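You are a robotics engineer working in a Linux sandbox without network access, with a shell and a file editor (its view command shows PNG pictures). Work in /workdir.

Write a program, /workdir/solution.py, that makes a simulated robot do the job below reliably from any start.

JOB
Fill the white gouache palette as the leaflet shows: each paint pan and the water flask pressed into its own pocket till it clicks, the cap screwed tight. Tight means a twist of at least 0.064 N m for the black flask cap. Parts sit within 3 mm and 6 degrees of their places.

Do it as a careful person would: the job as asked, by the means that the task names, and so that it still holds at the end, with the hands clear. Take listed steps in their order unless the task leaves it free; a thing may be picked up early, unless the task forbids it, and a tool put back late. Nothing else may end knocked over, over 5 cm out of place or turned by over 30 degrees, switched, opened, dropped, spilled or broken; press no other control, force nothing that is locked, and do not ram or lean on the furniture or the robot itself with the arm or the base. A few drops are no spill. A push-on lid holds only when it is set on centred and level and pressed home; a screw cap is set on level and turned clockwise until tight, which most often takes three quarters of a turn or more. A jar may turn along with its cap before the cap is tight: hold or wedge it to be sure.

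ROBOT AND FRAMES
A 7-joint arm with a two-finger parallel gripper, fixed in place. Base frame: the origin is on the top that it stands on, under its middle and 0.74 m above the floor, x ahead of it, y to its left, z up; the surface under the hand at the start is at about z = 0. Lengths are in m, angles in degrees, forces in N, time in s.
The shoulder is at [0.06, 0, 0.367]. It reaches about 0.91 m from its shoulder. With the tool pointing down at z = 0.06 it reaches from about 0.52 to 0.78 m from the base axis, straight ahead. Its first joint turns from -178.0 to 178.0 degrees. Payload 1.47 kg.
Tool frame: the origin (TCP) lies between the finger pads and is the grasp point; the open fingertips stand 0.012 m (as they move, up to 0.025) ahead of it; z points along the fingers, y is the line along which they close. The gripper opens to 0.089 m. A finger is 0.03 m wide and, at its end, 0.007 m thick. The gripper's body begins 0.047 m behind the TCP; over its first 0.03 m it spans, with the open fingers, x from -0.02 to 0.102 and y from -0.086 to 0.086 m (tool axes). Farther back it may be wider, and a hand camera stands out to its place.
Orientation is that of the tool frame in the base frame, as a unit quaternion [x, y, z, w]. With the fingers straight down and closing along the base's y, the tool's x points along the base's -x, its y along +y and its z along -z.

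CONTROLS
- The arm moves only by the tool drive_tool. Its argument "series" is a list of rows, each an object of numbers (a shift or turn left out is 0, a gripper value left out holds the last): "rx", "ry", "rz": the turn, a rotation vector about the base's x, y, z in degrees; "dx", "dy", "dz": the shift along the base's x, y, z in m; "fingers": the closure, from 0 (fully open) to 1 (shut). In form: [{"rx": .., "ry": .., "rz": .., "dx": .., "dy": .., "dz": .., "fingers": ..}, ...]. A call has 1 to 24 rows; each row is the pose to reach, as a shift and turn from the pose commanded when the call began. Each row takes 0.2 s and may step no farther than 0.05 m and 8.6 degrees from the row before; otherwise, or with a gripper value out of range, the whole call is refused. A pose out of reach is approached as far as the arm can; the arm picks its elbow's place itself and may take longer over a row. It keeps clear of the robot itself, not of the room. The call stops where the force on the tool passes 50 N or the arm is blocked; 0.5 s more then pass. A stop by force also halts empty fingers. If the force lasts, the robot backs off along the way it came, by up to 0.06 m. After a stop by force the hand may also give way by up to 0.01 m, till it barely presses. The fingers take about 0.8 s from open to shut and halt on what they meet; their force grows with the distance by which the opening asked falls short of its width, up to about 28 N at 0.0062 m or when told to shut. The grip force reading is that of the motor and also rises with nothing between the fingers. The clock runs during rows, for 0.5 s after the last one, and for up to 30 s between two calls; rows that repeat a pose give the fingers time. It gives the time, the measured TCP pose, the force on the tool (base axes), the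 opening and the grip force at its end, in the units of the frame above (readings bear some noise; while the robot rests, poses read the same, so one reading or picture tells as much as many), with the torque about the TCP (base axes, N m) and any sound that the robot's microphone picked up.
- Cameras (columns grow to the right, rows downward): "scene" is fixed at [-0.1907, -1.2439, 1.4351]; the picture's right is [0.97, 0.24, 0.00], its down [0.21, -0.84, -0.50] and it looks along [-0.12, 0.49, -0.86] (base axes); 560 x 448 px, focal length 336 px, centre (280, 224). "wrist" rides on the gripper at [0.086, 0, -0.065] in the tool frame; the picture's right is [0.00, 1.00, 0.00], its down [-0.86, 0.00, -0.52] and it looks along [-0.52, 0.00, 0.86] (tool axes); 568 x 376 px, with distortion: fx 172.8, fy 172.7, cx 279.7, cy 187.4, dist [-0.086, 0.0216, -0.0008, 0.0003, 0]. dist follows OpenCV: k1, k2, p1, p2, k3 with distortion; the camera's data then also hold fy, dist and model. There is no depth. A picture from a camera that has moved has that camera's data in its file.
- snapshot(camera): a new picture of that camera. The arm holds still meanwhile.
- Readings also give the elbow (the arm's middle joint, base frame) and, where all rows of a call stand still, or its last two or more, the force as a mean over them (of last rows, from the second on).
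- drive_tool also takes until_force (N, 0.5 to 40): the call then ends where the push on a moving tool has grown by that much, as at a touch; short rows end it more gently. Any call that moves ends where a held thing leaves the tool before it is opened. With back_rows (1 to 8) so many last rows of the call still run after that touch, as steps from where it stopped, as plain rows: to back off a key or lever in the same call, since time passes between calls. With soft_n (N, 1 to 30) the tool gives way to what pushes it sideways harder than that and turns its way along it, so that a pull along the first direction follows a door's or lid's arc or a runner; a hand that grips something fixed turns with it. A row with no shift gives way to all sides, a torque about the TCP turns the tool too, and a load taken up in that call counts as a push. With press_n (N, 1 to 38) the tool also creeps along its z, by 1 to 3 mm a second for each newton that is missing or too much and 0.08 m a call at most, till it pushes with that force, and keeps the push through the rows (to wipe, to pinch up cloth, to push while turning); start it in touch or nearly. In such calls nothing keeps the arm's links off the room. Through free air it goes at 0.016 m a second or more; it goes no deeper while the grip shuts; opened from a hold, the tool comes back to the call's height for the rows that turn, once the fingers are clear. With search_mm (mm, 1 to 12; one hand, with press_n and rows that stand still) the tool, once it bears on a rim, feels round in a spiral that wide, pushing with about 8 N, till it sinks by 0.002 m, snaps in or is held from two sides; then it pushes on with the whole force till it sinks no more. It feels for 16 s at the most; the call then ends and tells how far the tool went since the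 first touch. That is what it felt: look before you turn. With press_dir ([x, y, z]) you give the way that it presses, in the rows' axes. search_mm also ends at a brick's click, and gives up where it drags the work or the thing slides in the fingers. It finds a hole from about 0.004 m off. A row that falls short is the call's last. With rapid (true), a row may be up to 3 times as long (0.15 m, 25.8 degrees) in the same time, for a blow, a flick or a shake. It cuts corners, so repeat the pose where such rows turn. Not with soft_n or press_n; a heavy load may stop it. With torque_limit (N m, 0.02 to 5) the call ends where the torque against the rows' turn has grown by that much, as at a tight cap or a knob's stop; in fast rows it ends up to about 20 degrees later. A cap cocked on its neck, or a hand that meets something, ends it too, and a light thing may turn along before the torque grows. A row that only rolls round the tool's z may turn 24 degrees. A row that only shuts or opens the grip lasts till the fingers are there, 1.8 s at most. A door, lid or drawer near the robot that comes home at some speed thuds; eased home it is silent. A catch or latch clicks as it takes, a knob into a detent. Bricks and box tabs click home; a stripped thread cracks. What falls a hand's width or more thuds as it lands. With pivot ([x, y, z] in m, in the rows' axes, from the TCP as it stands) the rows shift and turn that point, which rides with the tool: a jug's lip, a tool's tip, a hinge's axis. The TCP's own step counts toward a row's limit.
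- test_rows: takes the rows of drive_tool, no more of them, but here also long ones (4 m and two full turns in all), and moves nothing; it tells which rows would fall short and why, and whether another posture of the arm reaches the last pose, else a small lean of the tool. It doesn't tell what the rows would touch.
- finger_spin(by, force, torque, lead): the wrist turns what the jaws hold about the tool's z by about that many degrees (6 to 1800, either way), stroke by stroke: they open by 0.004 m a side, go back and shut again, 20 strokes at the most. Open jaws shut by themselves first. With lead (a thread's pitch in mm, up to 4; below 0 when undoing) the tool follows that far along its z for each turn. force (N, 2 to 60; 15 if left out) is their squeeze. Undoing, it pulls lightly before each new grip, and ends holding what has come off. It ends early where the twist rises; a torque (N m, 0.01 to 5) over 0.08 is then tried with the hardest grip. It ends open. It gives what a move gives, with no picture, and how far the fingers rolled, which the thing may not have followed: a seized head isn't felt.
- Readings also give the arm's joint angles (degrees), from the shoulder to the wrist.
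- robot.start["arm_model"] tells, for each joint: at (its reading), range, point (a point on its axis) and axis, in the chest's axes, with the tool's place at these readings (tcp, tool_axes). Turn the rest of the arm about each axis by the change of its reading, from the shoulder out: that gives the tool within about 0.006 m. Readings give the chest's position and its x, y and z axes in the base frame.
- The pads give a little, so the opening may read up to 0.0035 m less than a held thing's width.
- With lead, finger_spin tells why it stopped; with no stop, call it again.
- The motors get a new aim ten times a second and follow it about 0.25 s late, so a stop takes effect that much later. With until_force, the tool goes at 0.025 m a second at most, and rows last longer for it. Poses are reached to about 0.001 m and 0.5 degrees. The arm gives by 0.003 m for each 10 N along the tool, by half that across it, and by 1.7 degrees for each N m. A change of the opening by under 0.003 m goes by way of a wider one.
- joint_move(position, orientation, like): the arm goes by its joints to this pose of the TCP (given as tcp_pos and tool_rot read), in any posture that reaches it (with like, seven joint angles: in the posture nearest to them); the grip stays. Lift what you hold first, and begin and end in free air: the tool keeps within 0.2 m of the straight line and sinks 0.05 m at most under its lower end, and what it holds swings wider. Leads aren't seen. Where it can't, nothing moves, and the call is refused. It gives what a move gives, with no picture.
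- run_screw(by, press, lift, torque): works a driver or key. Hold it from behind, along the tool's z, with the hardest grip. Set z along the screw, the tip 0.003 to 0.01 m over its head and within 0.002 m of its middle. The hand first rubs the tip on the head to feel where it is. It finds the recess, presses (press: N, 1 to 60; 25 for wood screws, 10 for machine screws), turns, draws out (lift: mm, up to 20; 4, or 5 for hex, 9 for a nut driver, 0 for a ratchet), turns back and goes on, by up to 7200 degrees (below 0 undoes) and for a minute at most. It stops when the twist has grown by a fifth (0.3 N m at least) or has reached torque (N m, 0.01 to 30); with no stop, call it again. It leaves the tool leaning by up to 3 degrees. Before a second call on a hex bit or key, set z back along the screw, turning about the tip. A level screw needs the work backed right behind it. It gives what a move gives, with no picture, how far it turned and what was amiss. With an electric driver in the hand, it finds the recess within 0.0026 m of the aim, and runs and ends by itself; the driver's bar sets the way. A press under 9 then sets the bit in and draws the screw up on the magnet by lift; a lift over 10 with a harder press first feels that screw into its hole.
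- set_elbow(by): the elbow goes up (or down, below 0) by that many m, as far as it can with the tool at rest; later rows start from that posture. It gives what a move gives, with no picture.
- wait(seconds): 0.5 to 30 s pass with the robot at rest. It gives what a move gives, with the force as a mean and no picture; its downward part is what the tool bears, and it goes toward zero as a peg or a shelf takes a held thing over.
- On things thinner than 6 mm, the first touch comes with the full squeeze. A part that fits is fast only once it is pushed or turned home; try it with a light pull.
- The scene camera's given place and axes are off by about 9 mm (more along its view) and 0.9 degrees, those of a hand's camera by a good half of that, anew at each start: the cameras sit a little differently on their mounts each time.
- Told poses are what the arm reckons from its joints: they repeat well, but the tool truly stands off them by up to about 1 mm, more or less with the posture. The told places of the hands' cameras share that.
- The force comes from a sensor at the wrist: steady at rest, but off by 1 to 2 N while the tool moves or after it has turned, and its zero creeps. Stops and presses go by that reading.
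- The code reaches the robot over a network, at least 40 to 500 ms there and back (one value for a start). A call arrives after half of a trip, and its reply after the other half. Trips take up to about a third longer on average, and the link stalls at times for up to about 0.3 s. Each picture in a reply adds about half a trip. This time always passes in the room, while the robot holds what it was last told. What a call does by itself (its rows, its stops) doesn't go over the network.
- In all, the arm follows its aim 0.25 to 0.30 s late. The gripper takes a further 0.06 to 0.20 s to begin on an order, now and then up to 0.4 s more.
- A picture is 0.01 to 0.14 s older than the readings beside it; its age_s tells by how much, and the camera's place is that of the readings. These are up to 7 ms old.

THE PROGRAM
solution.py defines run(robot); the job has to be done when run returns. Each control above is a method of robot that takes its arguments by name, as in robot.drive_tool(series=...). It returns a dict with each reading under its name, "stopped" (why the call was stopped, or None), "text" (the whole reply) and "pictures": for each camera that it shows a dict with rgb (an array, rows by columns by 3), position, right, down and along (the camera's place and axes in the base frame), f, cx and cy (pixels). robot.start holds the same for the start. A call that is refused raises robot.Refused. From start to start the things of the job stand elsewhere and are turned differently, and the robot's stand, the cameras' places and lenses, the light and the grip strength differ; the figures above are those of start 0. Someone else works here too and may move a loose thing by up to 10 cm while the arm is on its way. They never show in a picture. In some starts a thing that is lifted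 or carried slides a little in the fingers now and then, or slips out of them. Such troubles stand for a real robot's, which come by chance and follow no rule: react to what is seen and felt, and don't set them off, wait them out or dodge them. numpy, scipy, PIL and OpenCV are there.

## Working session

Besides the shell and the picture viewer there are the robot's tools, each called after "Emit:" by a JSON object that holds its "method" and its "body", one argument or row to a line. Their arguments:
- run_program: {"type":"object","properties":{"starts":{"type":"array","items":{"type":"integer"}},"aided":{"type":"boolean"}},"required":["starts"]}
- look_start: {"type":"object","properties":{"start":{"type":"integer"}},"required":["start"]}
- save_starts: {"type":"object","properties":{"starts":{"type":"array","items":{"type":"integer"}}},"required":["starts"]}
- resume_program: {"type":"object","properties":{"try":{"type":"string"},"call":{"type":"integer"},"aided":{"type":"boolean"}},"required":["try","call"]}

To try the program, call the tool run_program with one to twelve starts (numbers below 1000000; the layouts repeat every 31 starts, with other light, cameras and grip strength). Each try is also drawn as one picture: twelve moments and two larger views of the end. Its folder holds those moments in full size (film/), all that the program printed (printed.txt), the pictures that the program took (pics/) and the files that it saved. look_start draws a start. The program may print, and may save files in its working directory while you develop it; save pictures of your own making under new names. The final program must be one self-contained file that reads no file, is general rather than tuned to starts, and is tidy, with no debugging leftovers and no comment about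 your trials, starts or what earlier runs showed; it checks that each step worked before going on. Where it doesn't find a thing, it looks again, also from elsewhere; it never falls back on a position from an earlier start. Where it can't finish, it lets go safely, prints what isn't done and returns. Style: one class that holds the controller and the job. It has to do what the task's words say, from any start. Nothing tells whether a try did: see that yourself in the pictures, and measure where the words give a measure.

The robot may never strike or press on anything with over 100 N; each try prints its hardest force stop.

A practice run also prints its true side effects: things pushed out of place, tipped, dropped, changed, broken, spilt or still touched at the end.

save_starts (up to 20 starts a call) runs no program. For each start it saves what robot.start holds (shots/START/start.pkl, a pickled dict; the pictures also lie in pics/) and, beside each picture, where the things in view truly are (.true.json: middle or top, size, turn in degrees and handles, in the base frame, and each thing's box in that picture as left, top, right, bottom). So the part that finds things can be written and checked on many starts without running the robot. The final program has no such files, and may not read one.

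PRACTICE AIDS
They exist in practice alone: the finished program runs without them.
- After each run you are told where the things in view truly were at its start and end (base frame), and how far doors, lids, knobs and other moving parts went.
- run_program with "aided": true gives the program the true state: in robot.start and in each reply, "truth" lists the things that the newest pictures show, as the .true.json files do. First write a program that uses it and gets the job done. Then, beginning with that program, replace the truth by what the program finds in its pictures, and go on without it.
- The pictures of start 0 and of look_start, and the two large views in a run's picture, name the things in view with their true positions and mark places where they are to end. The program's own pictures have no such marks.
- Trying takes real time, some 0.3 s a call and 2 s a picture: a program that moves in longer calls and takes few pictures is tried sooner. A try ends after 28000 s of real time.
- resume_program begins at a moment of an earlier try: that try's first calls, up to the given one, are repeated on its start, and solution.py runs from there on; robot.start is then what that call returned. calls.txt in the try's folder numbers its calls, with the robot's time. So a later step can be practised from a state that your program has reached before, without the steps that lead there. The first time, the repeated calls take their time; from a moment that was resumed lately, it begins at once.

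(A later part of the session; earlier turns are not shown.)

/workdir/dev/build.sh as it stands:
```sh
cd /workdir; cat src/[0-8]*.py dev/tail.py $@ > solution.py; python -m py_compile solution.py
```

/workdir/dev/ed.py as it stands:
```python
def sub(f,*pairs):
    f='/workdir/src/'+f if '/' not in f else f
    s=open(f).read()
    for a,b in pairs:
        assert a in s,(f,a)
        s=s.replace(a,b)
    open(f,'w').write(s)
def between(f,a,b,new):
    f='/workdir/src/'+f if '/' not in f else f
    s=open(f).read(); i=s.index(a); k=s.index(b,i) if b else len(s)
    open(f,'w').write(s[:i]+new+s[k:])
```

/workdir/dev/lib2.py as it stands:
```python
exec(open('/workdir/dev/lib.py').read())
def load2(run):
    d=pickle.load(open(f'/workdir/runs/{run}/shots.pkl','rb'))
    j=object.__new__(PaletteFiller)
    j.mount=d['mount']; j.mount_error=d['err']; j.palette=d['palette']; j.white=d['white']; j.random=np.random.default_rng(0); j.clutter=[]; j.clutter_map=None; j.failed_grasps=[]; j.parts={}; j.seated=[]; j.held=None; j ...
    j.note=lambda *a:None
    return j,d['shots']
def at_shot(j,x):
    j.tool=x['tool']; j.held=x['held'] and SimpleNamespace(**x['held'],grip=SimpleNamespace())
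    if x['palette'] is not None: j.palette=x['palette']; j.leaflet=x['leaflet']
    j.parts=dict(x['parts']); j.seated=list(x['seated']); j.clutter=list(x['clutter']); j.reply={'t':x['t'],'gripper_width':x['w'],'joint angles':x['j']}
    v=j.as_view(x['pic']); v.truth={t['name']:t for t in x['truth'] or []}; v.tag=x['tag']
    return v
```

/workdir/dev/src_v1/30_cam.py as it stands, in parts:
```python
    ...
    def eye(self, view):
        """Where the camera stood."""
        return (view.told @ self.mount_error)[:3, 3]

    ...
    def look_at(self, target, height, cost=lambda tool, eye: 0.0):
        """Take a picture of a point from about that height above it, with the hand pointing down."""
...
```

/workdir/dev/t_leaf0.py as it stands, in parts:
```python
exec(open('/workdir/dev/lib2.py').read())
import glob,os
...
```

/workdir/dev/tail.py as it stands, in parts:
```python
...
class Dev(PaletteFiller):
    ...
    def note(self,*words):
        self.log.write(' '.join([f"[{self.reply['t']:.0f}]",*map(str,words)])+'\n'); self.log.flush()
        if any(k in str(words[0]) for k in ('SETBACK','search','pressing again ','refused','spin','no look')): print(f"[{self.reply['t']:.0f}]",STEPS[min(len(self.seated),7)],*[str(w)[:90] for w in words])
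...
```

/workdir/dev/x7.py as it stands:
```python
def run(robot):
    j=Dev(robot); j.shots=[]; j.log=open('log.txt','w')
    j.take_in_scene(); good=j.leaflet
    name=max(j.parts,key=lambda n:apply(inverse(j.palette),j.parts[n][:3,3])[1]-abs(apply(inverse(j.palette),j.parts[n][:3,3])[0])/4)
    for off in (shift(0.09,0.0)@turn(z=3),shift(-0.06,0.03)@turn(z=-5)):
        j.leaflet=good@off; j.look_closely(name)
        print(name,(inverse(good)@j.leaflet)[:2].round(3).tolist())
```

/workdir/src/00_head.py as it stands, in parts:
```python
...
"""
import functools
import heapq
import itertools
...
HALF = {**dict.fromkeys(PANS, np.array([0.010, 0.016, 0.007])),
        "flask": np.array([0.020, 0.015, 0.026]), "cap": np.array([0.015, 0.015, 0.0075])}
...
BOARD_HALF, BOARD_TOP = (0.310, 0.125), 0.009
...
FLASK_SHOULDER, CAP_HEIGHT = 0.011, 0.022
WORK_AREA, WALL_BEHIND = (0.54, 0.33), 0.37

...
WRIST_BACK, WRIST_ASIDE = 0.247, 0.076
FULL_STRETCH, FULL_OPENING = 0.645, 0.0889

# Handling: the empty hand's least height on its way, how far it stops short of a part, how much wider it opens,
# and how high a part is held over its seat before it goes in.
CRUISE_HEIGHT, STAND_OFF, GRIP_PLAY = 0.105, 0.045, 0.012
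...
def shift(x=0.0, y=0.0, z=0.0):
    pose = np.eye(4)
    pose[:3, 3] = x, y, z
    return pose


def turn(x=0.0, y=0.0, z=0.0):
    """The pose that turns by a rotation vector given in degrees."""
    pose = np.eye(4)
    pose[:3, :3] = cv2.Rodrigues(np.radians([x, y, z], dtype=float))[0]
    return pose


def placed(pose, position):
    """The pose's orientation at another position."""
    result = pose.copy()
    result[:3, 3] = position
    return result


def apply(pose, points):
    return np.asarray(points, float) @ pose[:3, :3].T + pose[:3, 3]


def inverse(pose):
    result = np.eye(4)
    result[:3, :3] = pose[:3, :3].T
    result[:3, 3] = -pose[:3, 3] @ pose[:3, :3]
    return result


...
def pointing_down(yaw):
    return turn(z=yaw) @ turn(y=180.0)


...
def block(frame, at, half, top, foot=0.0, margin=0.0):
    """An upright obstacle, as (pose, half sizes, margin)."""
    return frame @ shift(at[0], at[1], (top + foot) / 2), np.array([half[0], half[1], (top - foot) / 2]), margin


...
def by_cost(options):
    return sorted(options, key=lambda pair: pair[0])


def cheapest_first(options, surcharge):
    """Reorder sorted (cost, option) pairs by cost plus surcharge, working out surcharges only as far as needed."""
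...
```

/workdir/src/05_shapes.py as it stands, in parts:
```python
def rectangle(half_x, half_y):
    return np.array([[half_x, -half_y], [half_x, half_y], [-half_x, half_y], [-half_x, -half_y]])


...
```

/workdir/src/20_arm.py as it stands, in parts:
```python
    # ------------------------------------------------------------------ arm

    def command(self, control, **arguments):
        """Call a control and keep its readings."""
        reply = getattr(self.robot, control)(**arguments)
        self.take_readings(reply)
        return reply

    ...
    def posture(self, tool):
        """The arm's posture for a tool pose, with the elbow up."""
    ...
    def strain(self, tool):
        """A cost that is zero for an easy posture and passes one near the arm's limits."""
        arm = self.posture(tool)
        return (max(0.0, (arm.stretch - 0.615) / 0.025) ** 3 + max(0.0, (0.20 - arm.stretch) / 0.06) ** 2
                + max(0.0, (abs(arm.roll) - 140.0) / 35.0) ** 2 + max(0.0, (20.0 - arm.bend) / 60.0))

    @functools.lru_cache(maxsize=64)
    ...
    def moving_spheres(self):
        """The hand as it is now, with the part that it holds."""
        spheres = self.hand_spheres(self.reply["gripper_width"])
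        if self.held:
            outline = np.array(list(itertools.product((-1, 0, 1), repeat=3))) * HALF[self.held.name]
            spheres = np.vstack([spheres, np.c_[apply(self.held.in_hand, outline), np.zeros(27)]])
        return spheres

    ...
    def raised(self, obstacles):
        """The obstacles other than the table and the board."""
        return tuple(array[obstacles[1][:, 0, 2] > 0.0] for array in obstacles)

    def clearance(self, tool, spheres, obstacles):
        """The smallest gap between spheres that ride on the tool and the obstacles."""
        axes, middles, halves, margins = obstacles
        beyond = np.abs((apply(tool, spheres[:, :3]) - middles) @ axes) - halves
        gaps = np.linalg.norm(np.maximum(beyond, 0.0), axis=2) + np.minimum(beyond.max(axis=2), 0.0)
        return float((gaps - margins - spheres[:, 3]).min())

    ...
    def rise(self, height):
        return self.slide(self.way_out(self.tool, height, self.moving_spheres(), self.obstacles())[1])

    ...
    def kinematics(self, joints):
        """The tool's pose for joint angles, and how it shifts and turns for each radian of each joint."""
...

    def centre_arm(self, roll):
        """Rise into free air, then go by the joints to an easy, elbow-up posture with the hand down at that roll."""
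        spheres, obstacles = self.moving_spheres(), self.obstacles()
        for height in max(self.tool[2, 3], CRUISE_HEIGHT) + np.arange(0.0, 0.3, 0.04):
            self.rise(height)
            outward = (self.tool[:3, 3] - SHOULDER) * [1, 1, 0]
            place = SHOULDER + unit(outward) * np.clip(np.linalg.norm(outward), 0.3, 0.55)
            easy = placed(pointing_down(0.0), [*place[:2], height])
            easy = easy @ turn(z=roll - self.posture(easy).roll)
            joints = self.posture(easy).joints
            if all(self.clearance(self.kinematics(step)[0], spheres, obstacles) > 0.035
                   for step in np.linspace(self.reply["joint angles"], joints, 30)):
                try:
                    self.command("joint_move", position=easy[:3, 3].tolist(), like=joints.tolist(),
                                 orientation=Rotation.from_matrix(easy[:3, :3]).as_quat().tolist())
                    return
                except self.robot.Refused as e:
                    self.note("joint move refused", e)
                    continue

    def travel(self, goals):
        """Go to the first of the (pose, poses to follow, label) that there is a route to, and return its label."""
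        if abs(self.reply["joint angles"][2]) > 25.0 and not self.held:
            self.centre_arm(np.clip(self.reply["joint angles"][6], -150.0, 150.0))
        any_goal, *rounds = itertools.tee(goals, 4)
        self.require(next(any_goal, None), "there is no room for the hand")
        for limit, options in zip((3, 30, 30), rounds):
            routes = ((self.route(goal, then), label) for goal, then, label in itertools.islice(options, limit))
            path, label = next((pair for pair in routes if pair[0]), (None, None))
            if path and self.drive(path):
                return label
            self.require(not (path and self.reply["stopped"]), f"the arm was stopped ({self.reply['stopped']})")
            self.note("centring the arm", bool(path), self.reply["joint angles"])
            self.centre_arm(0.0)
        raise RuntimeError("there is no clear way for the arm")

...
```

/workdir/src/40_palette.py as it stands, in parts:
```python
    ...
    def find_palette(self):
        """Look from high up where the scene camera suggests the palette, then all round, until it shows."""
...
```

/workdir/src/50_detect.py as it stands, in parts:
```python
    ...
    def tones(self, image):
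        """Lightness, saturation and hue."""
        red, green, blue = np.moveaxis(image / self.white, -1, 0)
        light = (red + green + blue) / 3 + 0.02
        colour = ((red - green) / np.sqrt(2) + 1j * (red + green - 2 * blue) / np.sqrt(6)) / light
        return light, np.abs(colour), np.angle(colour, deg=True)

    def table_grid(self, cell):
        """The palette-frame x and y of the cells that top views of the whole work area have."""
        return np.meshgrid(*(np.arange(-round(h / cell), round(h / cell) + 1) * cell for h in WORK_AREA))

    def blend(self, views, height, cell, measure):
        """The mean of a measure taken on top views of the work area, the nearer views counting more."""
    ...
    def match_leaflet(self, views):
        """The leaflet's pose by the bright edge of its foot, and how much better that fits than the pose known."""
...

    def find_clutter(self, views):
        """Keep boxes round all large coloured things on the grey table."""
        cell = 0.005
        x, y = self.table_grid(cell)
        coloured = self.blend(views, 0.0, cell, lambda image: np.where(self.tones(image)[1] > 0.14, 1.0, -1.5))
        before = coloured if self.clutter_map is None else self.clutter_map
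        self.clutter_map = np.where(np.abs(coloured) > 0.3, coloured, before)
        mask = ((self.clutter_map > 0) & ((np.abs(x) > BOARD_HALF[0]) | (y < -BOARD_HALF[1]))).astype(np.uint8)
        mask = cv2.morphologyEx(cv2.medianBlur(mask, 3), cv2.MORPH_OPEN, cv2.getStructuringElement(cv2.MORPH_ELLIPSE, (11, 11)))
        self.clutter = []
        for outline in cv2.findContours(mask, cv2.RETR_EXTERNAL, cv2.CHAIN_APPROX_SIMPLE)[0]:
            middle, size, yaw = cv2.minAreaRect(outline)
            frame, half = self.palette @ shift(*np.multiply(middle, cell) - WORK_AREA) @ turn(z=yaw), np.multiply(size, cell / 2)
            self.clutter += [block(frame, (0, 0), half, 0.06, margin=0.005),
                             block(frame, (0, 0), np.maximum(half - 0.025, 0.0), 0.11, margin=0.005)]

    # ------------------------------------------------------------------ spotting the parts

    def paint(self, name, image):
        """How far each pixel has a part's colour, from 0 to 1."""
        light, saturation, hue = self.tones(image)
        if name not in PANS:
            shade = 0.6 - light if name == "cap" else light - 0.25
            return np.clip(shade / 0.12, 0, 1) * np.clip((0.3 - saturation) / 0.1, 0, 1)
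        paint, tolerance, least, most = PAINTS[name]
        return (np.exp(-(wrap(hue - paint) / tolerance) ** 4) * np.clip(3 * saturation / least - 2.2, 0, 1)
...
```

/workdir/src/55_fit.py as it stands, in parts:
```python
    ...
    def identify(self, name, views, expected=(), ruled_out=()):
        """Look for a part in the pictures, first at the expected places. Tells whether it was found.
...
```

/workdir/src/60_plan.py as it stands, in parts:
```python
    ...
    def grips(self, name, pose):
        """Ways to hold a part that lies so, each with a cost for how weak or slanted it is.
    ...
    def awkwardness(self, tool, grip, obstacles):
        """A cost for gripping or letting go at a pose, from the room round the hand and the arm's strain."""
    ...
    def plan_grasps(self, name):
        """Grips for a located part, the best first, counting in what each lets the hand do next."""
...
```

View /workdir/v.png

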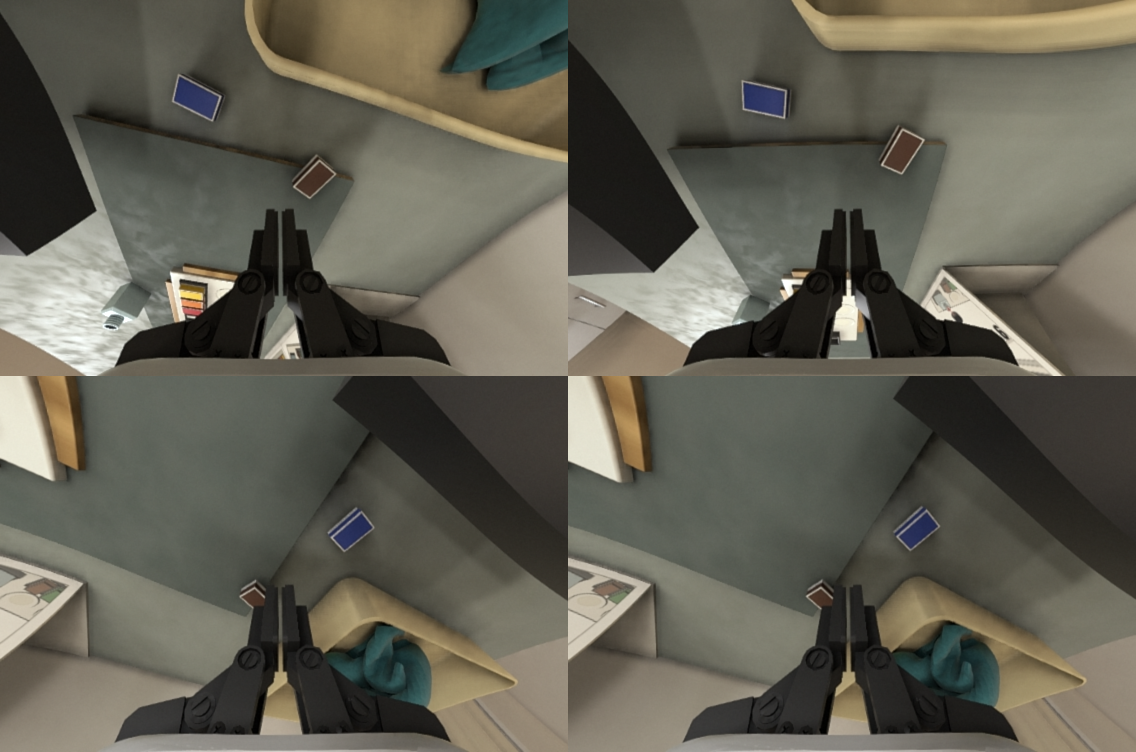

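```bash
cd /workdir; cp src/50_detect.py /tmp/old50.py; cat > /tmp/e.py <<'EOF'
exec(open('/workdir/dev/ed.py').read())
sub('00_head.py',("WORK_AREA, WALL_BEHIND = (0.54, 0.33), 0.37","WORK_AREA, WALL_BEHIND, CLUTTER_TOP = (0.54, 0.33), 0.37, 0.06"))
between('50_detect.py','    def find_clutter(self','    # -----------------------------------------','''    def find_clutter(self, views):
        """Keep boxes round all large coloured things on the grey table.

        Top views at two heights have to agree, so that the table hidden behind a thing does not count as a part of it.
        """
        def colour(image):
            return np.where(self.tones(image)[1] > 0.14, 1.0, -1.5)

        cell = 0.005
        x, y = self.table_grid(cell)
        coloured = np.minimum(*(self.blend(views, height, cell, colour) for height in (0.0, CLUTTER_TOP)))
        before = coloured if self.clutter_map is None else self.clutter_map
        self.clutter_map = np.where(np.abs(coloured) > 0.3, coloured, before)
        mask = (self.clutter_map > 0) & ((np.abs(x) > BOARD_HALF[0]) | (y < -BOARD_HALF[1]))
        mask = cv2.morphologyEx(cv2.medianBlur(mask.astype(np.uint8), 3), cv2.MORPH_OPEN,
                                cv2.getStructuringElement(cv2.MORPH_ELLIPSE, (11, 11)))
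        self.clutter = []
        for outline in cv2.findContours(mask, cv2.RETR_EXTERNAL, cv2.CHAIN_APPROX_SIMPLE)[0]:
            middle, size, yaw = cv2.minAreaRect(outline)
            frame = self.palette @ shift(*np.multiply(middle, cell) - WORK_AREA) @ turn(z=yaw)
            half = np.multiply(size, cell / 2)
            self.clutter += [block(frame, (0, 0), half, CLUTTER_TOP, margin=0.005),
                             block(frame, (0, 0), np.maximum(half - 0.025, 0.0), CLUTTER_TOP + 0.05, margin=0.005)]

''')
sub('20_arm.py',("""                + max(0.0, (abs(arm.roll) - 140.0) / 35.0) ** 2 + max(0.0, (20.0 - arm.bend) / 60.0))""",
"""                + max(0.0, (abs(arm.roll) - 140.0) / 35.0) ** 2 + max(0.0, (20.0 - arm.bend) / 60.0)
                + max(0.0, (arm.joints[0] - POLE_BEARING) / 12.0) ** 2)"""))
sub('00_head.py',("FULL_STRETCH, FULL_OPENING = 0.645, 0.0889\n","FULL_STRETCH, FULL_OPENING = 0.645, 0.0889\nPOLE_BEARING = 78.0  # Farther left than this, the arm has to dodge the pole on its stand.\n"))
between('20_arm.py','    def centre_arm(self','    def travel(self','''    def centre_arm(self, roll):
        """Rise into free air, then go by the joints to an easy, elbow-up posture with the hand down at that roll."""
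        spheres, obstacles = self.moving_spheres(), self.obstacles()
        lowest = np.clip(self.tool[2, 3], CRUISE_HEIGHT, 0.38)
        for height in np.arange(lowest, 0.4, 0.04):
            self.rise(height)
            x, y, _ = self.tool[:3, 3]
            bearing = min(np.degrees(np.arctan2(y, x)), POLE_BEARING - 8.0)
            easy = placed(pointing_down(0.0), apply(turn(z=bearing), [np.clip(np.hypot(x, y), 0.36, 0.6), 0.0, height]))
            easy = easy @ turn(z=roll - self.posture(easy).roll)
            joints = self.posture(easy).joints
            if all(self.clearance(self.kinematics(step)[0], spheres, obstacles) > 0.035
                   for step in np.linspace(self.reply["joint angles"], joints, 30)):
                with contextlib.suppress(self.robot.Refused):
                    self.command("joint_move", position=easy[:3, 3].tolist(), like=joints.tolist(),
                                 orientation=Rotation.from_matrix(easy[:3, :3]).as_quat().tolist())
                    return
                self.note("joint move refused")

''')
sub('00_head.py',("import functools\n","import contextlib\nimport functools\n"))
EOF
python /tmp/e.py; sh dev/build.sh
cat > dev/t_clut.py <<'EOF'
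exec(open('/workdir/dev/lib2.py').read())
import os
from multiprocessing import Pool
def ext(j,cl,P):
    best=None
    for c in cl[::2]:
        K=apply(P@c[0],np.c_[rectangle(*c[1][:2]),np.zeros(4)])
        if K[:,0].mean()<-0.3 and (best is None or c[1][0]*c[1][1]>best[0]): best=(c[1][0]*c[1][1],K)
    return None if best is None else np.array([best[1][:,0].max(),best[1][:,1].min(),best[1][:,1].max()])
def one(r):
    j,S=load2(r[5:]); P=inverse(j.palette)
    t=next((t for s in S for t in s['truth'] or [] if 'basket' in t['name']),None)
    if t is None: return r
    c=apply(P,t['centre']); T=np.array([c[0]+0.135,c[1]-0.125,c[1]+0.125])
    k=next((i for i,s in enumerate(S) if s['tag']=='look_closely'),len(S))
    V=[at_shot(j,s) for s in S[:k]]; j.find_clutter(V); out=[]
    f=lambda cl:(lambda e:'-' if e is None else str(((e-T)*[1,-1,1]*1e3).round().astype(int).tolist()).replace(' ',''))(ext(j,cl,P))
    out.append(f(j.clutter)+f'({len(j.clutter)//2})'); old=[f(S[min(k,len(S)-1)]['clutter'])]
    C=[s for s in S if s['tag']=='look_closely']
    for a,b in zip(C[::2],C[1::2]):
        V=[at_shot(j,a),at_shot(j,b)]; o=f(j.clutter); j.find_clutter(V); n=f(j.clutter)+f'({len(j.clutter)//2})'
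        if n!=out[-1]: out.append(n)
        if o!=old[-1]: old.append(o)
    return f"{r[5:]} new {' '.join(out[:6])} | old {' '.join(old[:3])}"
with Pool(2) as p:
    for l in p.map(one,[r for r in sorted(glob.glob('runs/03[46]_*')) if os.path.exists(r+'/shots.pkl')]): print(l)
EOF
OMP_NUM_THREADS=1 python dev/t_clut.py
```

```text
034_start34 new [-5,0,-115](2) [-11,1,-116](2) [11,17,11](2) [-6,2,-111](3) [63,45,17](2) [-6,2,-111](3) | old [-5,25,65] [-6,26,64] [9,32,64]
034_start35 new [-5,0,-145](1) [-5,1,-145](1) [-6,2,-146](1) [-5,0,-145](1) [-5,1,-145](1) | old [-5,35,15] [-5,36,15] [-5,37,14]
034_start36 new [-10,-1,-39](2) [-10,0,-40](2) [-10,-1,-39](2) [-11,0,-40](2) [-4,3,-38](2) [-4,3,-37](2) | old [-10,14,41] [-10,15,40] [-10,14,41]
034_start37 new [-9,-1,-109](1) [-10,-1,-109](1) [-9,-2,-108](1) [-9,-1,-108](1) [-9,-1,-109](1) [-9,0,-109](1) | old [-9,-1,-84] [-10,-1,-84] [-9,-2,-83]
034_start38 new -(1) [-4,-5,-155](2) [-5,-5,-155](2) [-5,-4,-156](2) [-5,-4,-126](2) [-5,-5,-125](2) | old [-4,-70,-20] [6,0,-20] [5,0,-20]
034_start39 new [1,0,0](1) [-4,0,0](1) [-4,0,1](1) [-4,1,-1](1) | old [1,20,55] [-4,20,55] [-4,20,56]
034_start42 new [-4,-4,-1](1) [-5,-4,-1](1) [-5,-3,-2](1) [-5,-2,-3](1) [-5,-3,-2](1) | old [-4,-4,34] [-5,-4,34] [0,-3,33]
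034_start44 new [-5,-1,1](2) [0,-1,1](2) [-1,-1,1](2) [0,-1,2](2) [-1,-1,1](2) [0,-1,2](2) | old [-5,24,66] [0,69,66] [-1,69,66]
034_start48 new [-5,-1,-4](1) [22,5,5](1) [21,5,4](1) [21,3,6](1) [21,5,5](1) [21,0,5](1) | old [-5,24,66] [-5,25,65] [-5,24,66]
034_start50 new [-5,1,-76](1) [-5,3,-78](1) [-5,2,-77](1) | old [-5,11,-31] [0,13,-8] [-5,13,-8]
034_start56 new [-3,-1,-144](2) [-3,-2,-143](2) [-3,0,-144](2) [-3,-1,-143](2) [-3,-2,-143](2) | old [-3,39,-119] [-3,39,-118] [-3,40,-119]
034_start57 new [-10,0,0](2) [-10,1,-1](2) [-11,2,-1](2) [-10,1,0](2) [-10,0,0](2) [-11,1,0](2) | old [-10,0,65] [-10,1,64] [-11,2,64]
036_start58 new [-6,-10,-5](1) [-1,-10,-5](1) [-2,-10,-5](1) [-2,-9,-5](1) [-2,-9,-6](1) [-1,-9,-5](1) | old [-6,10,65] [-1,30,65] [-2,30,65]
036_start59 new -(1) [-3,-7,-148](2) [-2,-7,-148](2) [-3,-6,-148](2) | old [-3,-91,57] [-3,-91,56] [-3,-92,57]
036_start60 new [-10,-22,-98](2) [-9,-22,-98](2) [-9,-21,-99](2) [-9,-22,-98](2) [-10,-22,-97](2) [-10,-23,-97](2) | old [-10,-7,-73] [-9,-7,-73] [-9,-6,-74]
036_start61 new [0,-3,-32](1) [-5,-3,-32](1) [-4,-4,-31](1) [-5,-2,-33](1) [-4,-3,-32](1) [-4,-2,-33](1) | old [0,32,63] [1,31,64] [1,33,62]
036_start63 new [0,-1,-74](1) | old -
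036_start64 new [-5,0,-115](2) [-5,1,-116](2) [-5,2,-116](2) [-5,1,-116](2) [-5,0,-115](2) | old [-5,35,-80] [-5,36,-81] [-4,37,-81]
036_start71 new [-6,1,-6](2) [-6,2,-7](2) [-7,2,-7](2) [-6,2,-7](2) [-7,2,-7](2) [-6,1,-6](2) | old [-6,1,64] [-5,1,64] [-6,2,63]
036_start72 new [-5,-5,1](2) [-6,-5,1](2) [-5,-6,2](2) [-6,-5,0](2) [-6,-5,1](2) [-6,-5,0](2) | old [-5,-5,31] [-6,-5,31] [-5,-6,32]
036_start74 new [-4,1,-1](2) [-4,-4,-1](2) [-5,-4,-1](2) [-4,-5,0](2) [-4,-4,-1](2) [-4,-5,0](2) | old [-4,1,19] [-5,1,19] [-4,1,19]
036_start76 new [-4,-21,1](1) [-4,-21,2](1) | old [-4,-6,66] [-4,-6,67]
036_start77 new [-4,1,-15](1) [-5,1,-15](1) [-5,2,-17](1) [-4,2,-17](1) [-5,2,-17](1) [-5,2,-16](1) | old [-4,36,50] [-4,37,48] [-5,37,48]
036_start78 new [-4,0,0](1) [-3,-1,1](1) [-4,-1,1](1) [1,0,0](1) [-4,0,0](1) | old [-4,35,65] [-3,34,66] [-4,34,66]
```

```bash
cd /workdir; cat > /tmp/e.py <<'EOF'
exec(open('/workdir/dev/ed.py').read())
sub('50_detect.py',("""        coloured = np.minimum(*(self.blend(views, height, cell, colour) for height in (0.0, CLUTTER_TOP)))
        before = coloured if self.clutter_map is None else self.clutter_map
        self.clutter_map = np.where(np.abs(coloured) > 0.3, coloured, before)
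        mask = (self.clutter_map > 0) & ((np.abs(x) > BOARD_HALF[0]) | (y < -BOARD_HALF[1]))
""","""        coloured = np.array([self.blend(views, height, cell, colour) for height in (0.0, CLUTTER_TOP)])
        before = coloured if self.clutter_map is None else self.clutter_map
        low, high = self.clutter_map = np.where(np.abs(coloured) > 0.3, coloured, before)
        mask = (low > 0) & (high > -0.2) & ((np.abs(x) > BOARD_HALF[0]) | (y < -BOARD_HALF[1]))
"""),("Top views at two heights have to agree, so that the table hidden behind a thing does not count as a part of it.","A second top view, at their height, tells them from the stretch of table that they only hide."))
EOF
python /tmp/e.py; sh dev/build.sh; OMP_NUM_THREADS=1 python dev/t_clut.py | cut -d'|' -f1
cat > /tmp/t.py <<'EOF'
exec(open('/workdir/dev/lib2.py').read())
rows=[]
for run in ('034_start34','034_start48'):
    j,S=load2(run); P=inverse(j.palette)
    k=next((i for i,s in enumerate(S) if s['tag']=='look_closely'),len(S))
    V=[at_shot(j,s) for s in S[:k]]; j.find_clutter(V); ims=[]
    def draw():
        m=j.clutter_map; im=np.clip(np.dstack([m[0],m[1],m[1]])*100+150,0,255).astype(np.uint8).copy()
        for c in j.clutter[::2]:
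            K=(apply(P@c[0],np.c_[rectangle(*c[1][:2]),np.zeros(4)])[:,:2]+WORK_AREA)/0.005
            cv2.polylines(im,[K.round().astype(np.int32)],True,(0,0,255))
        ims.append(im[::-1])
    draw()
    C=[s for s in S if s['tag']=='look_closely']
    for a,b in list(zip(C[::2],C[1::2]))[:11]:
        V=[at_shot(j,a),at_shot(j,b)]; cl=j.clutter; j.find_clutter(V); draw()
    ims+= [ims[0]*0]*(12-len(ims))
    rows+=[np.hstack(ims[:6]),np.hstack(ims[6:12])]
cv2.imwrite('v.png',cv2.cvtColor(np.vstack(rows),cv2.COLOR_RGB2BGR))
EOF
python /tmp/t.py
```

```text
034_start34 new [-5,0,5](3) [-6,1,4](3) [-1,2,64](2) [-6,2,64](2) [4,2,64](2) [-6,2,64](2) 
034_start35 new [-5,0,15](2) [-5,1,15](2) [-6,2,14](2) [-5,0,15](2) [-5,1,15](2) 
034_start36 new [-10,-1,41](2) [-10,0,40](2) [-10,-1,41](2) [-11,0,40](2) [-6,-1,41](2) [-6,0,41](2) 
034_start37 new [-9,-1,-84](2) [-10,-1,-84](2) [-9,-2,-83](2) [-9,-1,-83](2) [2,7,-73](2) [-9,-1,-73](2) 
034_start38 new [-4,-70,-20](2) [1,0,-20](2) [0,0,-20](2) [0,1,-21](2) [-5,71,-21](2) [-5,70,-20](2) 
034_start39 new [1,20,5](3) [-4,20,5](3) [-4,20,6](3) [-4,21,4](3) [-4,21,5](3) [-4,21,4](3) 
034_start42 new [-4,-4,-1](2) [-5,-4,-1](2) [0,-3,-2](2) [0,-2,-2](2) [0,-3,-2](2) 
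034_start44 new [-5,-1,21](2) [0,-1,21](2) [-1,-1,21](2) [0,4,22](2) [-1,4,21](2) [0,4,22](2) 
034_start48 new [-5,24,66](2) [-5,25,65](2) [-5,24,66](2) [-4,23,68](2) [-5,24,66](2) [-5,25,66](2) 
034_start50 new [-5,11,-31](2) [0,13,-8](2) [-5,13,-8](2) [-5,12,-7](2) 
034_start56 new [10,15,-115](3) [10,14,-114](3) [10,15,-115](3) [10,16,-116](3) [9,14,-114](3) [10,14,-114](3) 
034_start57 new [-10,0,65](2) [-10,1,64](2) [-11,2,64](2) [-10,1,65](2) [-10,0,65](2) [-11,1,65](2) 
036_start58 new [-6,10,65](3) [-1,20,65](3) [-2,20,65](3) [-2,5,65](3) [-1,6,65](3) [-2,6,64](3) 
036_start59 new [-3,-91,47](3) [-3,-91,46](3) [-3,-92,47](3) [-3,-2,48](2) [-3,-2,47](2) [13,0,50](2) 
036_start60 new [-10,-7,-73](2) [-9,-7,-73](2) [-9,-6,-74](2) [-9,-7,-73](2) [-10,-7,-72](2) [-10,-8,-72](2) 
036_start61 new [0,32,63](1) [-5,32,63](1) [-4,31,64](1) [-4,33,62](1) [-4,32,63](1) [-4,33,62](1) 
036_start63 new [0,-1,11](1) 
036_start64 new [-5,0,-70](2) [-5,1,-71](2) [-5,2,-71](2) [-5,1,-71](2) [-5,0,-70](2) 
036_start71 new [-6,1,64](2) [-5,1,64](2) [-6,2,63](2) [-7,2,63](2) [-6,2,43](2) [-7,2,43](2) 
036_start72 new [-5,-5,6](2) [-6,-5,6](2) [-5,-6,7](2) [-6,-5,5](2) [-6,-5,6](2) [-6,-5,5](2) 
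036_start74 new [-4,1,-1](2) [-5,1,-1](2) [-4,1,-1](2) [-4,0,0](2) [-4,1,-1](2) [-4,0,0](2) 
036_start76 new [-4,-6,66](3) [-4,-6,67](3) 
036_start77 new [-4,1,60](2) [-5,2,58](2) [-4,2,58](2) [-5,2,58](2) [-4,2,59](2) [-4,1,59](2) 
036_start78 new [-4,35,65](2) [-3,34,66](2) [-4,34,66](2) [1,35,65](2) [-4,35,65](2) [-4,10,65](2) 
```

View /workdir/v.png

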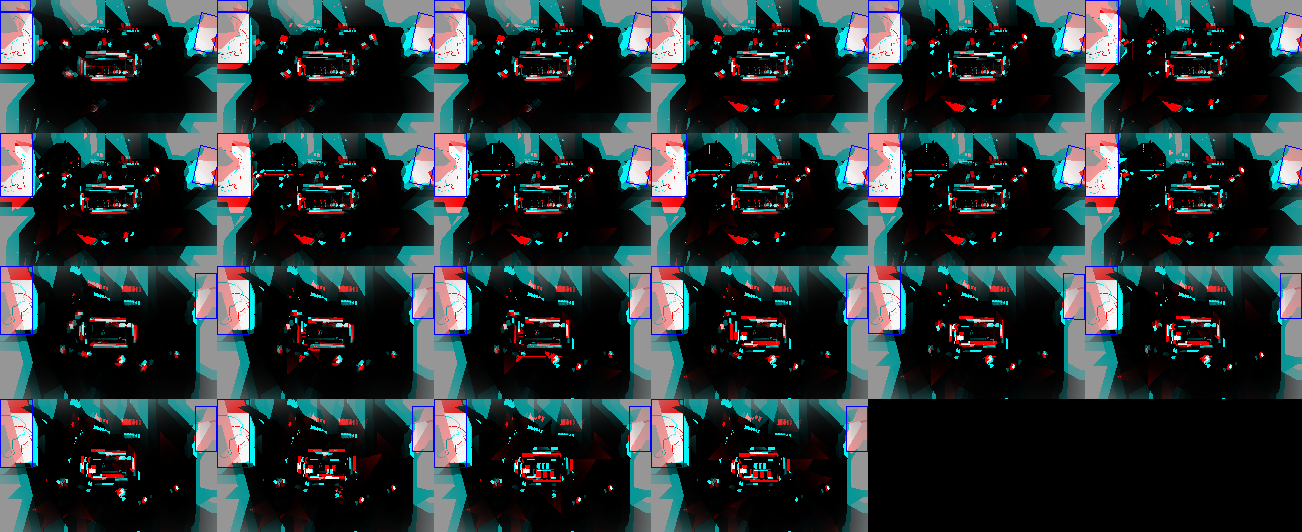

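```bash
cd /workdir; cat > /tmp/e.py <<'EOF'
exec(open('/workdir/dev/ed.py').read())
sub('50_detect.py',("""        low, high = self.clutter_map = np.where(np.abs(coloured) > 0.3, coloured, before)
        mask = (low > 0) & (high > -0.2) & ((np.abs(x) > BOARD_HALF[0]) | (y < -BOARD_HALF[1]))
""","""        self.clutter_map = np.where(np.abs(coloured) > np.minimum(np.abs(before), 0.3), coloured, before)
        mask = (self.clutter_map > 0).all(axis=0) & ((np.abs(x) > BOARD_HALF[0]) | (y < -BOARD_HALF[1]))
"""),("margin=0.005),\n                             block","margin=0.007),\n                             block"))
EOF
python /tmp/e.py; sh dev/build.sh; OMP_NUM_THREADS=1 python dev/t_clut.py | cut -d'|' -f1
cat > /tmp/t.py <<'EOF'
exec(open('/workdir/dev/lib2.py').read())
for run,n,T in (('036_start78','blue',150),('034_start34','blue',192),('034_start44','yellow',85),('034_start38','yellow',99)):
    j,S=load2(run)
    k=next((i for i,s in enumerate(S) if s['tag']=='look_closely'),len(S))
    V=[at_shot(j,s) for s in S[:k]]; j.find_clutter(V); j.leaflet=j.palette@shift(y=0.15); L=j.match_leaflet(V)[0]
    C=[s for s in S if s['tag']=='look_closely' and s['t']<T]
    for a,b in zip(C[::2],C[1::2]):
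        V=[at_shot(j,a),at_shot(j,b)]; j.find_clutter(V); cl=j.clutter
    j.leaflet=L; j.identify(n,V,[j.parts[n][:3,3]]); print(run,b['t'],(apply(inverse(j.palette),j.parts[n][:3,3])*1e3).round())
    for c,g in itertools.islice(j.plan_grasps(n),0,2): print('  ',round(c,2),g.spin,np.round(g.kind,4).tolist())
EOF
python /tmp/t.py
```

```text
034_start34 new [-5,0,-115](2) [-11,1,-116](2) [22,22,15](2) [-6,2,-106](3) [4,2,-1](2) [-6,2,-1](2) 
034_start35 new [-5,0,-145](1) [-5,1,-145](1) [-6,2,-146](1) [-5,0,-145](1) [-5,1,-145](1) 
034_start36 new [-10,-1,-39](2) [-10,0,-40](2) [-10,-1,-39](2) [-11,0,-40](2) [1,6,-37](2) [1,5,-36](2) 
034_start37 new [-9,-1,-109](1) [-10,-1,-109](1) [-9,-2,-108](1) [-9,-1,-108](1) [2,3,-104](1) [-9,-1,-108](1) 
034_start38 new -(1) [-4,0,-155](2) [-5,0,-155](2) [-5,1,-156](2) [-5,1,-126](2) [-5,0,-125](2) 
034_start39 new [1,0,0](1) [-4,0,0](1) [-4,0,1](1) [-4,1,-1](1) 
034_start42 new [-4,-4,-1](1) [-5,-4,-1](1) [2,1,3](1) [2,2,2](1) [2,1,3](1) [1,1,3](1) 
034_start44 new [-5,-1,1](2) [0,-1,1](2) [-1,-1,1](2) [0,4,2](2) [-1,4,1](2) [0,4,2](2) 
034_start48 new [-5,-1,-4](1) [22,5,5](1) [21,5,4](1) [21,3,6](1) [21,5,5](1) [-5,-6,-4](1) 
034_start50 new [-5,1,-76](1) [0,8,-78](1) [-5,3,-78](1) [-5,2,-77](1) 
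034_start56 new [-3,-1,-144](2) [-3,-2,-143](2) [-3,0,-144](2) [-3,-1,-143](2) [-3,-2,-143](2) 
034_start57 new [-10,0,0](2) [-10,1,-1](2) [-11,2,-1](2) [-10,1,0](2) [-10,0,0](2) [-11,1,0](2) 
036_start58 new [-6,-10,-5](1) [-1,-10,-5](1) [-2,-10,-5](1) [-2,-9,-5](1) [-2,-9,-6](1) [-1,-9,-5](1) 
036_start59 new -(1) [7,-7,-143](2) [8,-7,-143](2) [7,-6,-143](2) 
036_start60 new [-10,-22,-98](2) [-9,-22,-98](2) [-9,-21,-99](2) [-9,-22,-98](2) [-10,-22,-97](2) [-10,-23,-97](2) 
036_start61 new [0,-3,-32](1) [-5,-3,-32](1) [-4,-4,-31](1) [-5,-2,-33](1) [-4,-3,-32](1) [26,17,-29](1) 
036_start63 new [0,-1,-74](1) 
036_start64 new [-5,0,-115](2) [-5,1,-116](2) [-5,2,-116](2) [-5,1,-116](2) [-5,0,-115](2) 
036_start71 new [-6,1,-6](2) [-6,2,-7](2) [-7,2,-7](2) [-6,2,-7](2) [-7,2,-7](2) [-6,1,-6](2) 
036_start72 new [-5,-5,1](2) [-6,-5,1](2) [-5,-6,2](2) [-6,-5,0](2) [-6,-5,1](2) [-6,-5,0](2) 
036_start74 new [-4,1,-1](2) [-5,1,-1](2) [-4,1,-1](2) [-4,0,0](2) [-4,1,-1](2) [-4,0,0](2) 
036_start76 new [-4,-21,1](1) [-4,-21,2](1) 
036_start77 new [-4,1,-15](1) [-5,1,-15](1) [-5,2,-17](1) [-4,2,-17](1) [-5,2,-17](1) [-5,2,-16](1) 
036_start78 new [-4,0,0](1) [-3,-1,1](1) [-4,-1,1](1) [1,0,0](1) [-4,0,0](1) [33,18,4](1) 
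036_start78 146.8 [-346.  -21.    7.]
   13.31 270 [0.02, 0.0, 0.0, -0.005, 0.0]
   13.75 270 [0.02, -6.0, 0.0, -0.01, -0.0025]
034_start34 190.9 [-337.  121.    7.]
   6.03 90 [0.02, -18.0, 0.0, -0.005, -0.0025]
   6.16 90 [0.02, -24.0, 0.0, -0.01, 0.0]Traceback (most recent call last):
  File "/tmp/t.py", line 9, in <module>
    j.leaflet=L; j.identify(n,V,[j.parts[n][:3,3]]); print(run,b['t'],(apply(inverse(j.palette),j.parts[n][:3,3])*1e3).round())
                                 ~~~~~~~^^^
KeyError: 'yellow'
```

```bash
cd /workdir; cat > dev/t_room.py <<'EOF'
exec(open('/workdir/dev/lib2.py').read())
import os,time
from multiprocessing import Pool
def one(r):
    j,S=load2(r[5:]); P=inverse(j.palette); rng=np.random.default_rng(len(S))
    k=next((i for i,s in enumerate(S) if s['tag']=='look_closely'),None)
    if k is None: return []
    at_shot(j,S[k]); t=next((t for s in S for t in s['truth'] or [] if 'basket' in t['name']),None)
    j.clutter=[block(shift(*t['centre'][:2])@turn(z=t['yaw']),(0,0),(0.132,0.123),0.06,margin=0.007)] if t else []
    base=dict(j.parts); out=[]
    for n in base:
      for rep in range(2):
        j.parts=dict(base); ob=j.obstacles(skip=n)
        for _ in range(50):
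            a=rng.uniform(0,360); p=base[n][:3,3]+apply(turn(z=a),[rng.uniform(0.04,0.1),0,0]); q=apply(P,p)
            b=max(abs(q[0])-0.31,abs(q[1])-0.125); size=np.hypot(*HALF[n][:2])
            if abs(b)<size*0.8: continue
            z=HALF[n][2]+0.009*(b<0)
            if min(j.clearance(np.eye(4),np.array([[p[0],p[1],h,size+0.004]]),j.raised(ob)) for h in(0.012,0.03,0.08 if q[1]<0 else 0.03))>0 and np.hypot(*p[:2])<0.86: break
        else: continue
        pose=shift(p[0],p[1],z)@turn(z=rng.uniform(0,360)); j.parts[n]=pose
        taking=lambda g:j.awkwardness(pose@g.tool,g,ob)
        c,g=next(cheapest_first(by_cost(j.grips(n,pose)),taking),(np.inf,None))
        out.append((r[9:],n,(q[:2]*1e3).round().tolist(),p[:2].round(2).tolist(),round(c,1),g and g.kind[2]))
    return out
with Pool(2) as p: R=sum(p.map(one,[r for r in sorted(glob.glob('runs/03[246]_*')) if os.path.exists(r+'/shots.pkl')]),[])
print(len(R),'none',sum(np.isinf(r[4]) for r in R),'skew',sum(bool(r[5]) for r in R))
for r in R:
    if r[4]>9: print(r)
EOF
time OMP_NUM_THREADS=1 timeout 570 python dev/t_room.py
```

```text
528 none 5 skew 2
('start40', 'orange', [287.0, 154.0], [0.84, -0.15], np.float64(11.5), -9)
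('start44', 'orange', [284.0, 192.0], [0.83, -0.09], inf, None)
('start46', 'orange', [290.0, -45.0], [0.77, -0.36], inf, None)
('start34', 'orange', [288.0, 221.0], [0.85, -0.14], inf, None)
('start38', 'orange', [331.0, -56.0], [0.75, -0.37], inf, None)
('start59', 'brown', [-401.0, -45.0], [0.18, 0.16], np.float64(13.0), -9)
('start78', 'blue', [-334.0, 59.0], [0.08, 0.34], inf, None)
real	2m24.435s
user	4m14.515s
sys	0m0.564s
```

```bash
cd /workdir; cat > dev/x8.py <<'EOF'
def run(robot):
    j=Dev(robot); j.shots=[]; j.log=open('log.txt','w')
    j.find_palette(); j.leaflet=j.palette@shift(y=0.165)
    j.travel([(placed(pointing_down(90),[0.28,0.19,0.215]),(),None)])
    j.travel([(placed(pointing_down(165),[-0.15,0.385,0.215]),(),None)]); print(j.tool[:3,3].round(3),j.reply['joint angles'])
    j.look_at(apply(j.palette,[0,0,0.02]),0.15); print(j.tool[:3,3].round(3),j.reply['joint angles'])
EOF
sh dev/build.sh dev/x8.py
```

```text
(no output)
```

Emit:
{"method": "run_program", "body": {
  "starts": [63],
  "aided": true
}}

```text
start 63: the program ran to its end; ended at 36 s after 27 calls; force stops 0; side effects: none; picture: runs/037_start63/film.png
truly, at the start (base frame, m): orange paint pan middle [0.625, 0.256, 0.007], turned -53.0 degrees; red paint pan middle [0.264, 0.469, 0.007], turned 76.0 degrees; green paint pan middle [0.619, 0.394, 0.007], turned 115.0 degrees; water flask middle [0.534, 0.279, 0.035], turned 151.0 degrees; black flask cap middle [0.33, 0.465, 0.013], turned -87.0 degrees; white gouache palette middle [0.26, 0.33, 0.02], turned 0.0 degrees; gouache work board middle [0.26, 0.33, 0.008], turned 0.0 degrees; gouache set leaflet middle [0.26, 0.592, 0.133], turned 0.0 degrees
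truly, at the end (base frame, m): yellow paint pan middle [0.086, 0.314, 0.016], turned -109.0 degrees; red paint pan middle [0.264, 0.469, 0.007], turned 76.0 degrees; blue paint pan middle [0.16, 0.201, 0.015], turned -33.0 degrees; brown paint pan middle [0.102, 0.407, 0.016], turned -114.0 degrees; water flask middle [0.534, 0.279, 0.035], turned 151.0 degrees; black flask cap middle [0.33, 0.465, 0.013], turned -87.0 degrees; white gouache palette middle [0.26, 0.33, 0.02], turned 0.0 degrees; gouache work board middle [0.26, 0.33, 0.008], turned 0.0 degrees; gouache set leaflet middle [0.26, 0.592, 0.133], turned 0.0 degrees
[-0.15   0.385  0.216] [60.2, 6.6, 58.8, 132.8, -8.5, 44.1, 139.7]
[0.191 0.348 0.105] [74.5, 10.3, -4.7, 149.4, 1.8, 20.4, 83.4]
```

```bash
cd /workdir; sh dev/build.sh
```

```text
(no output)
```

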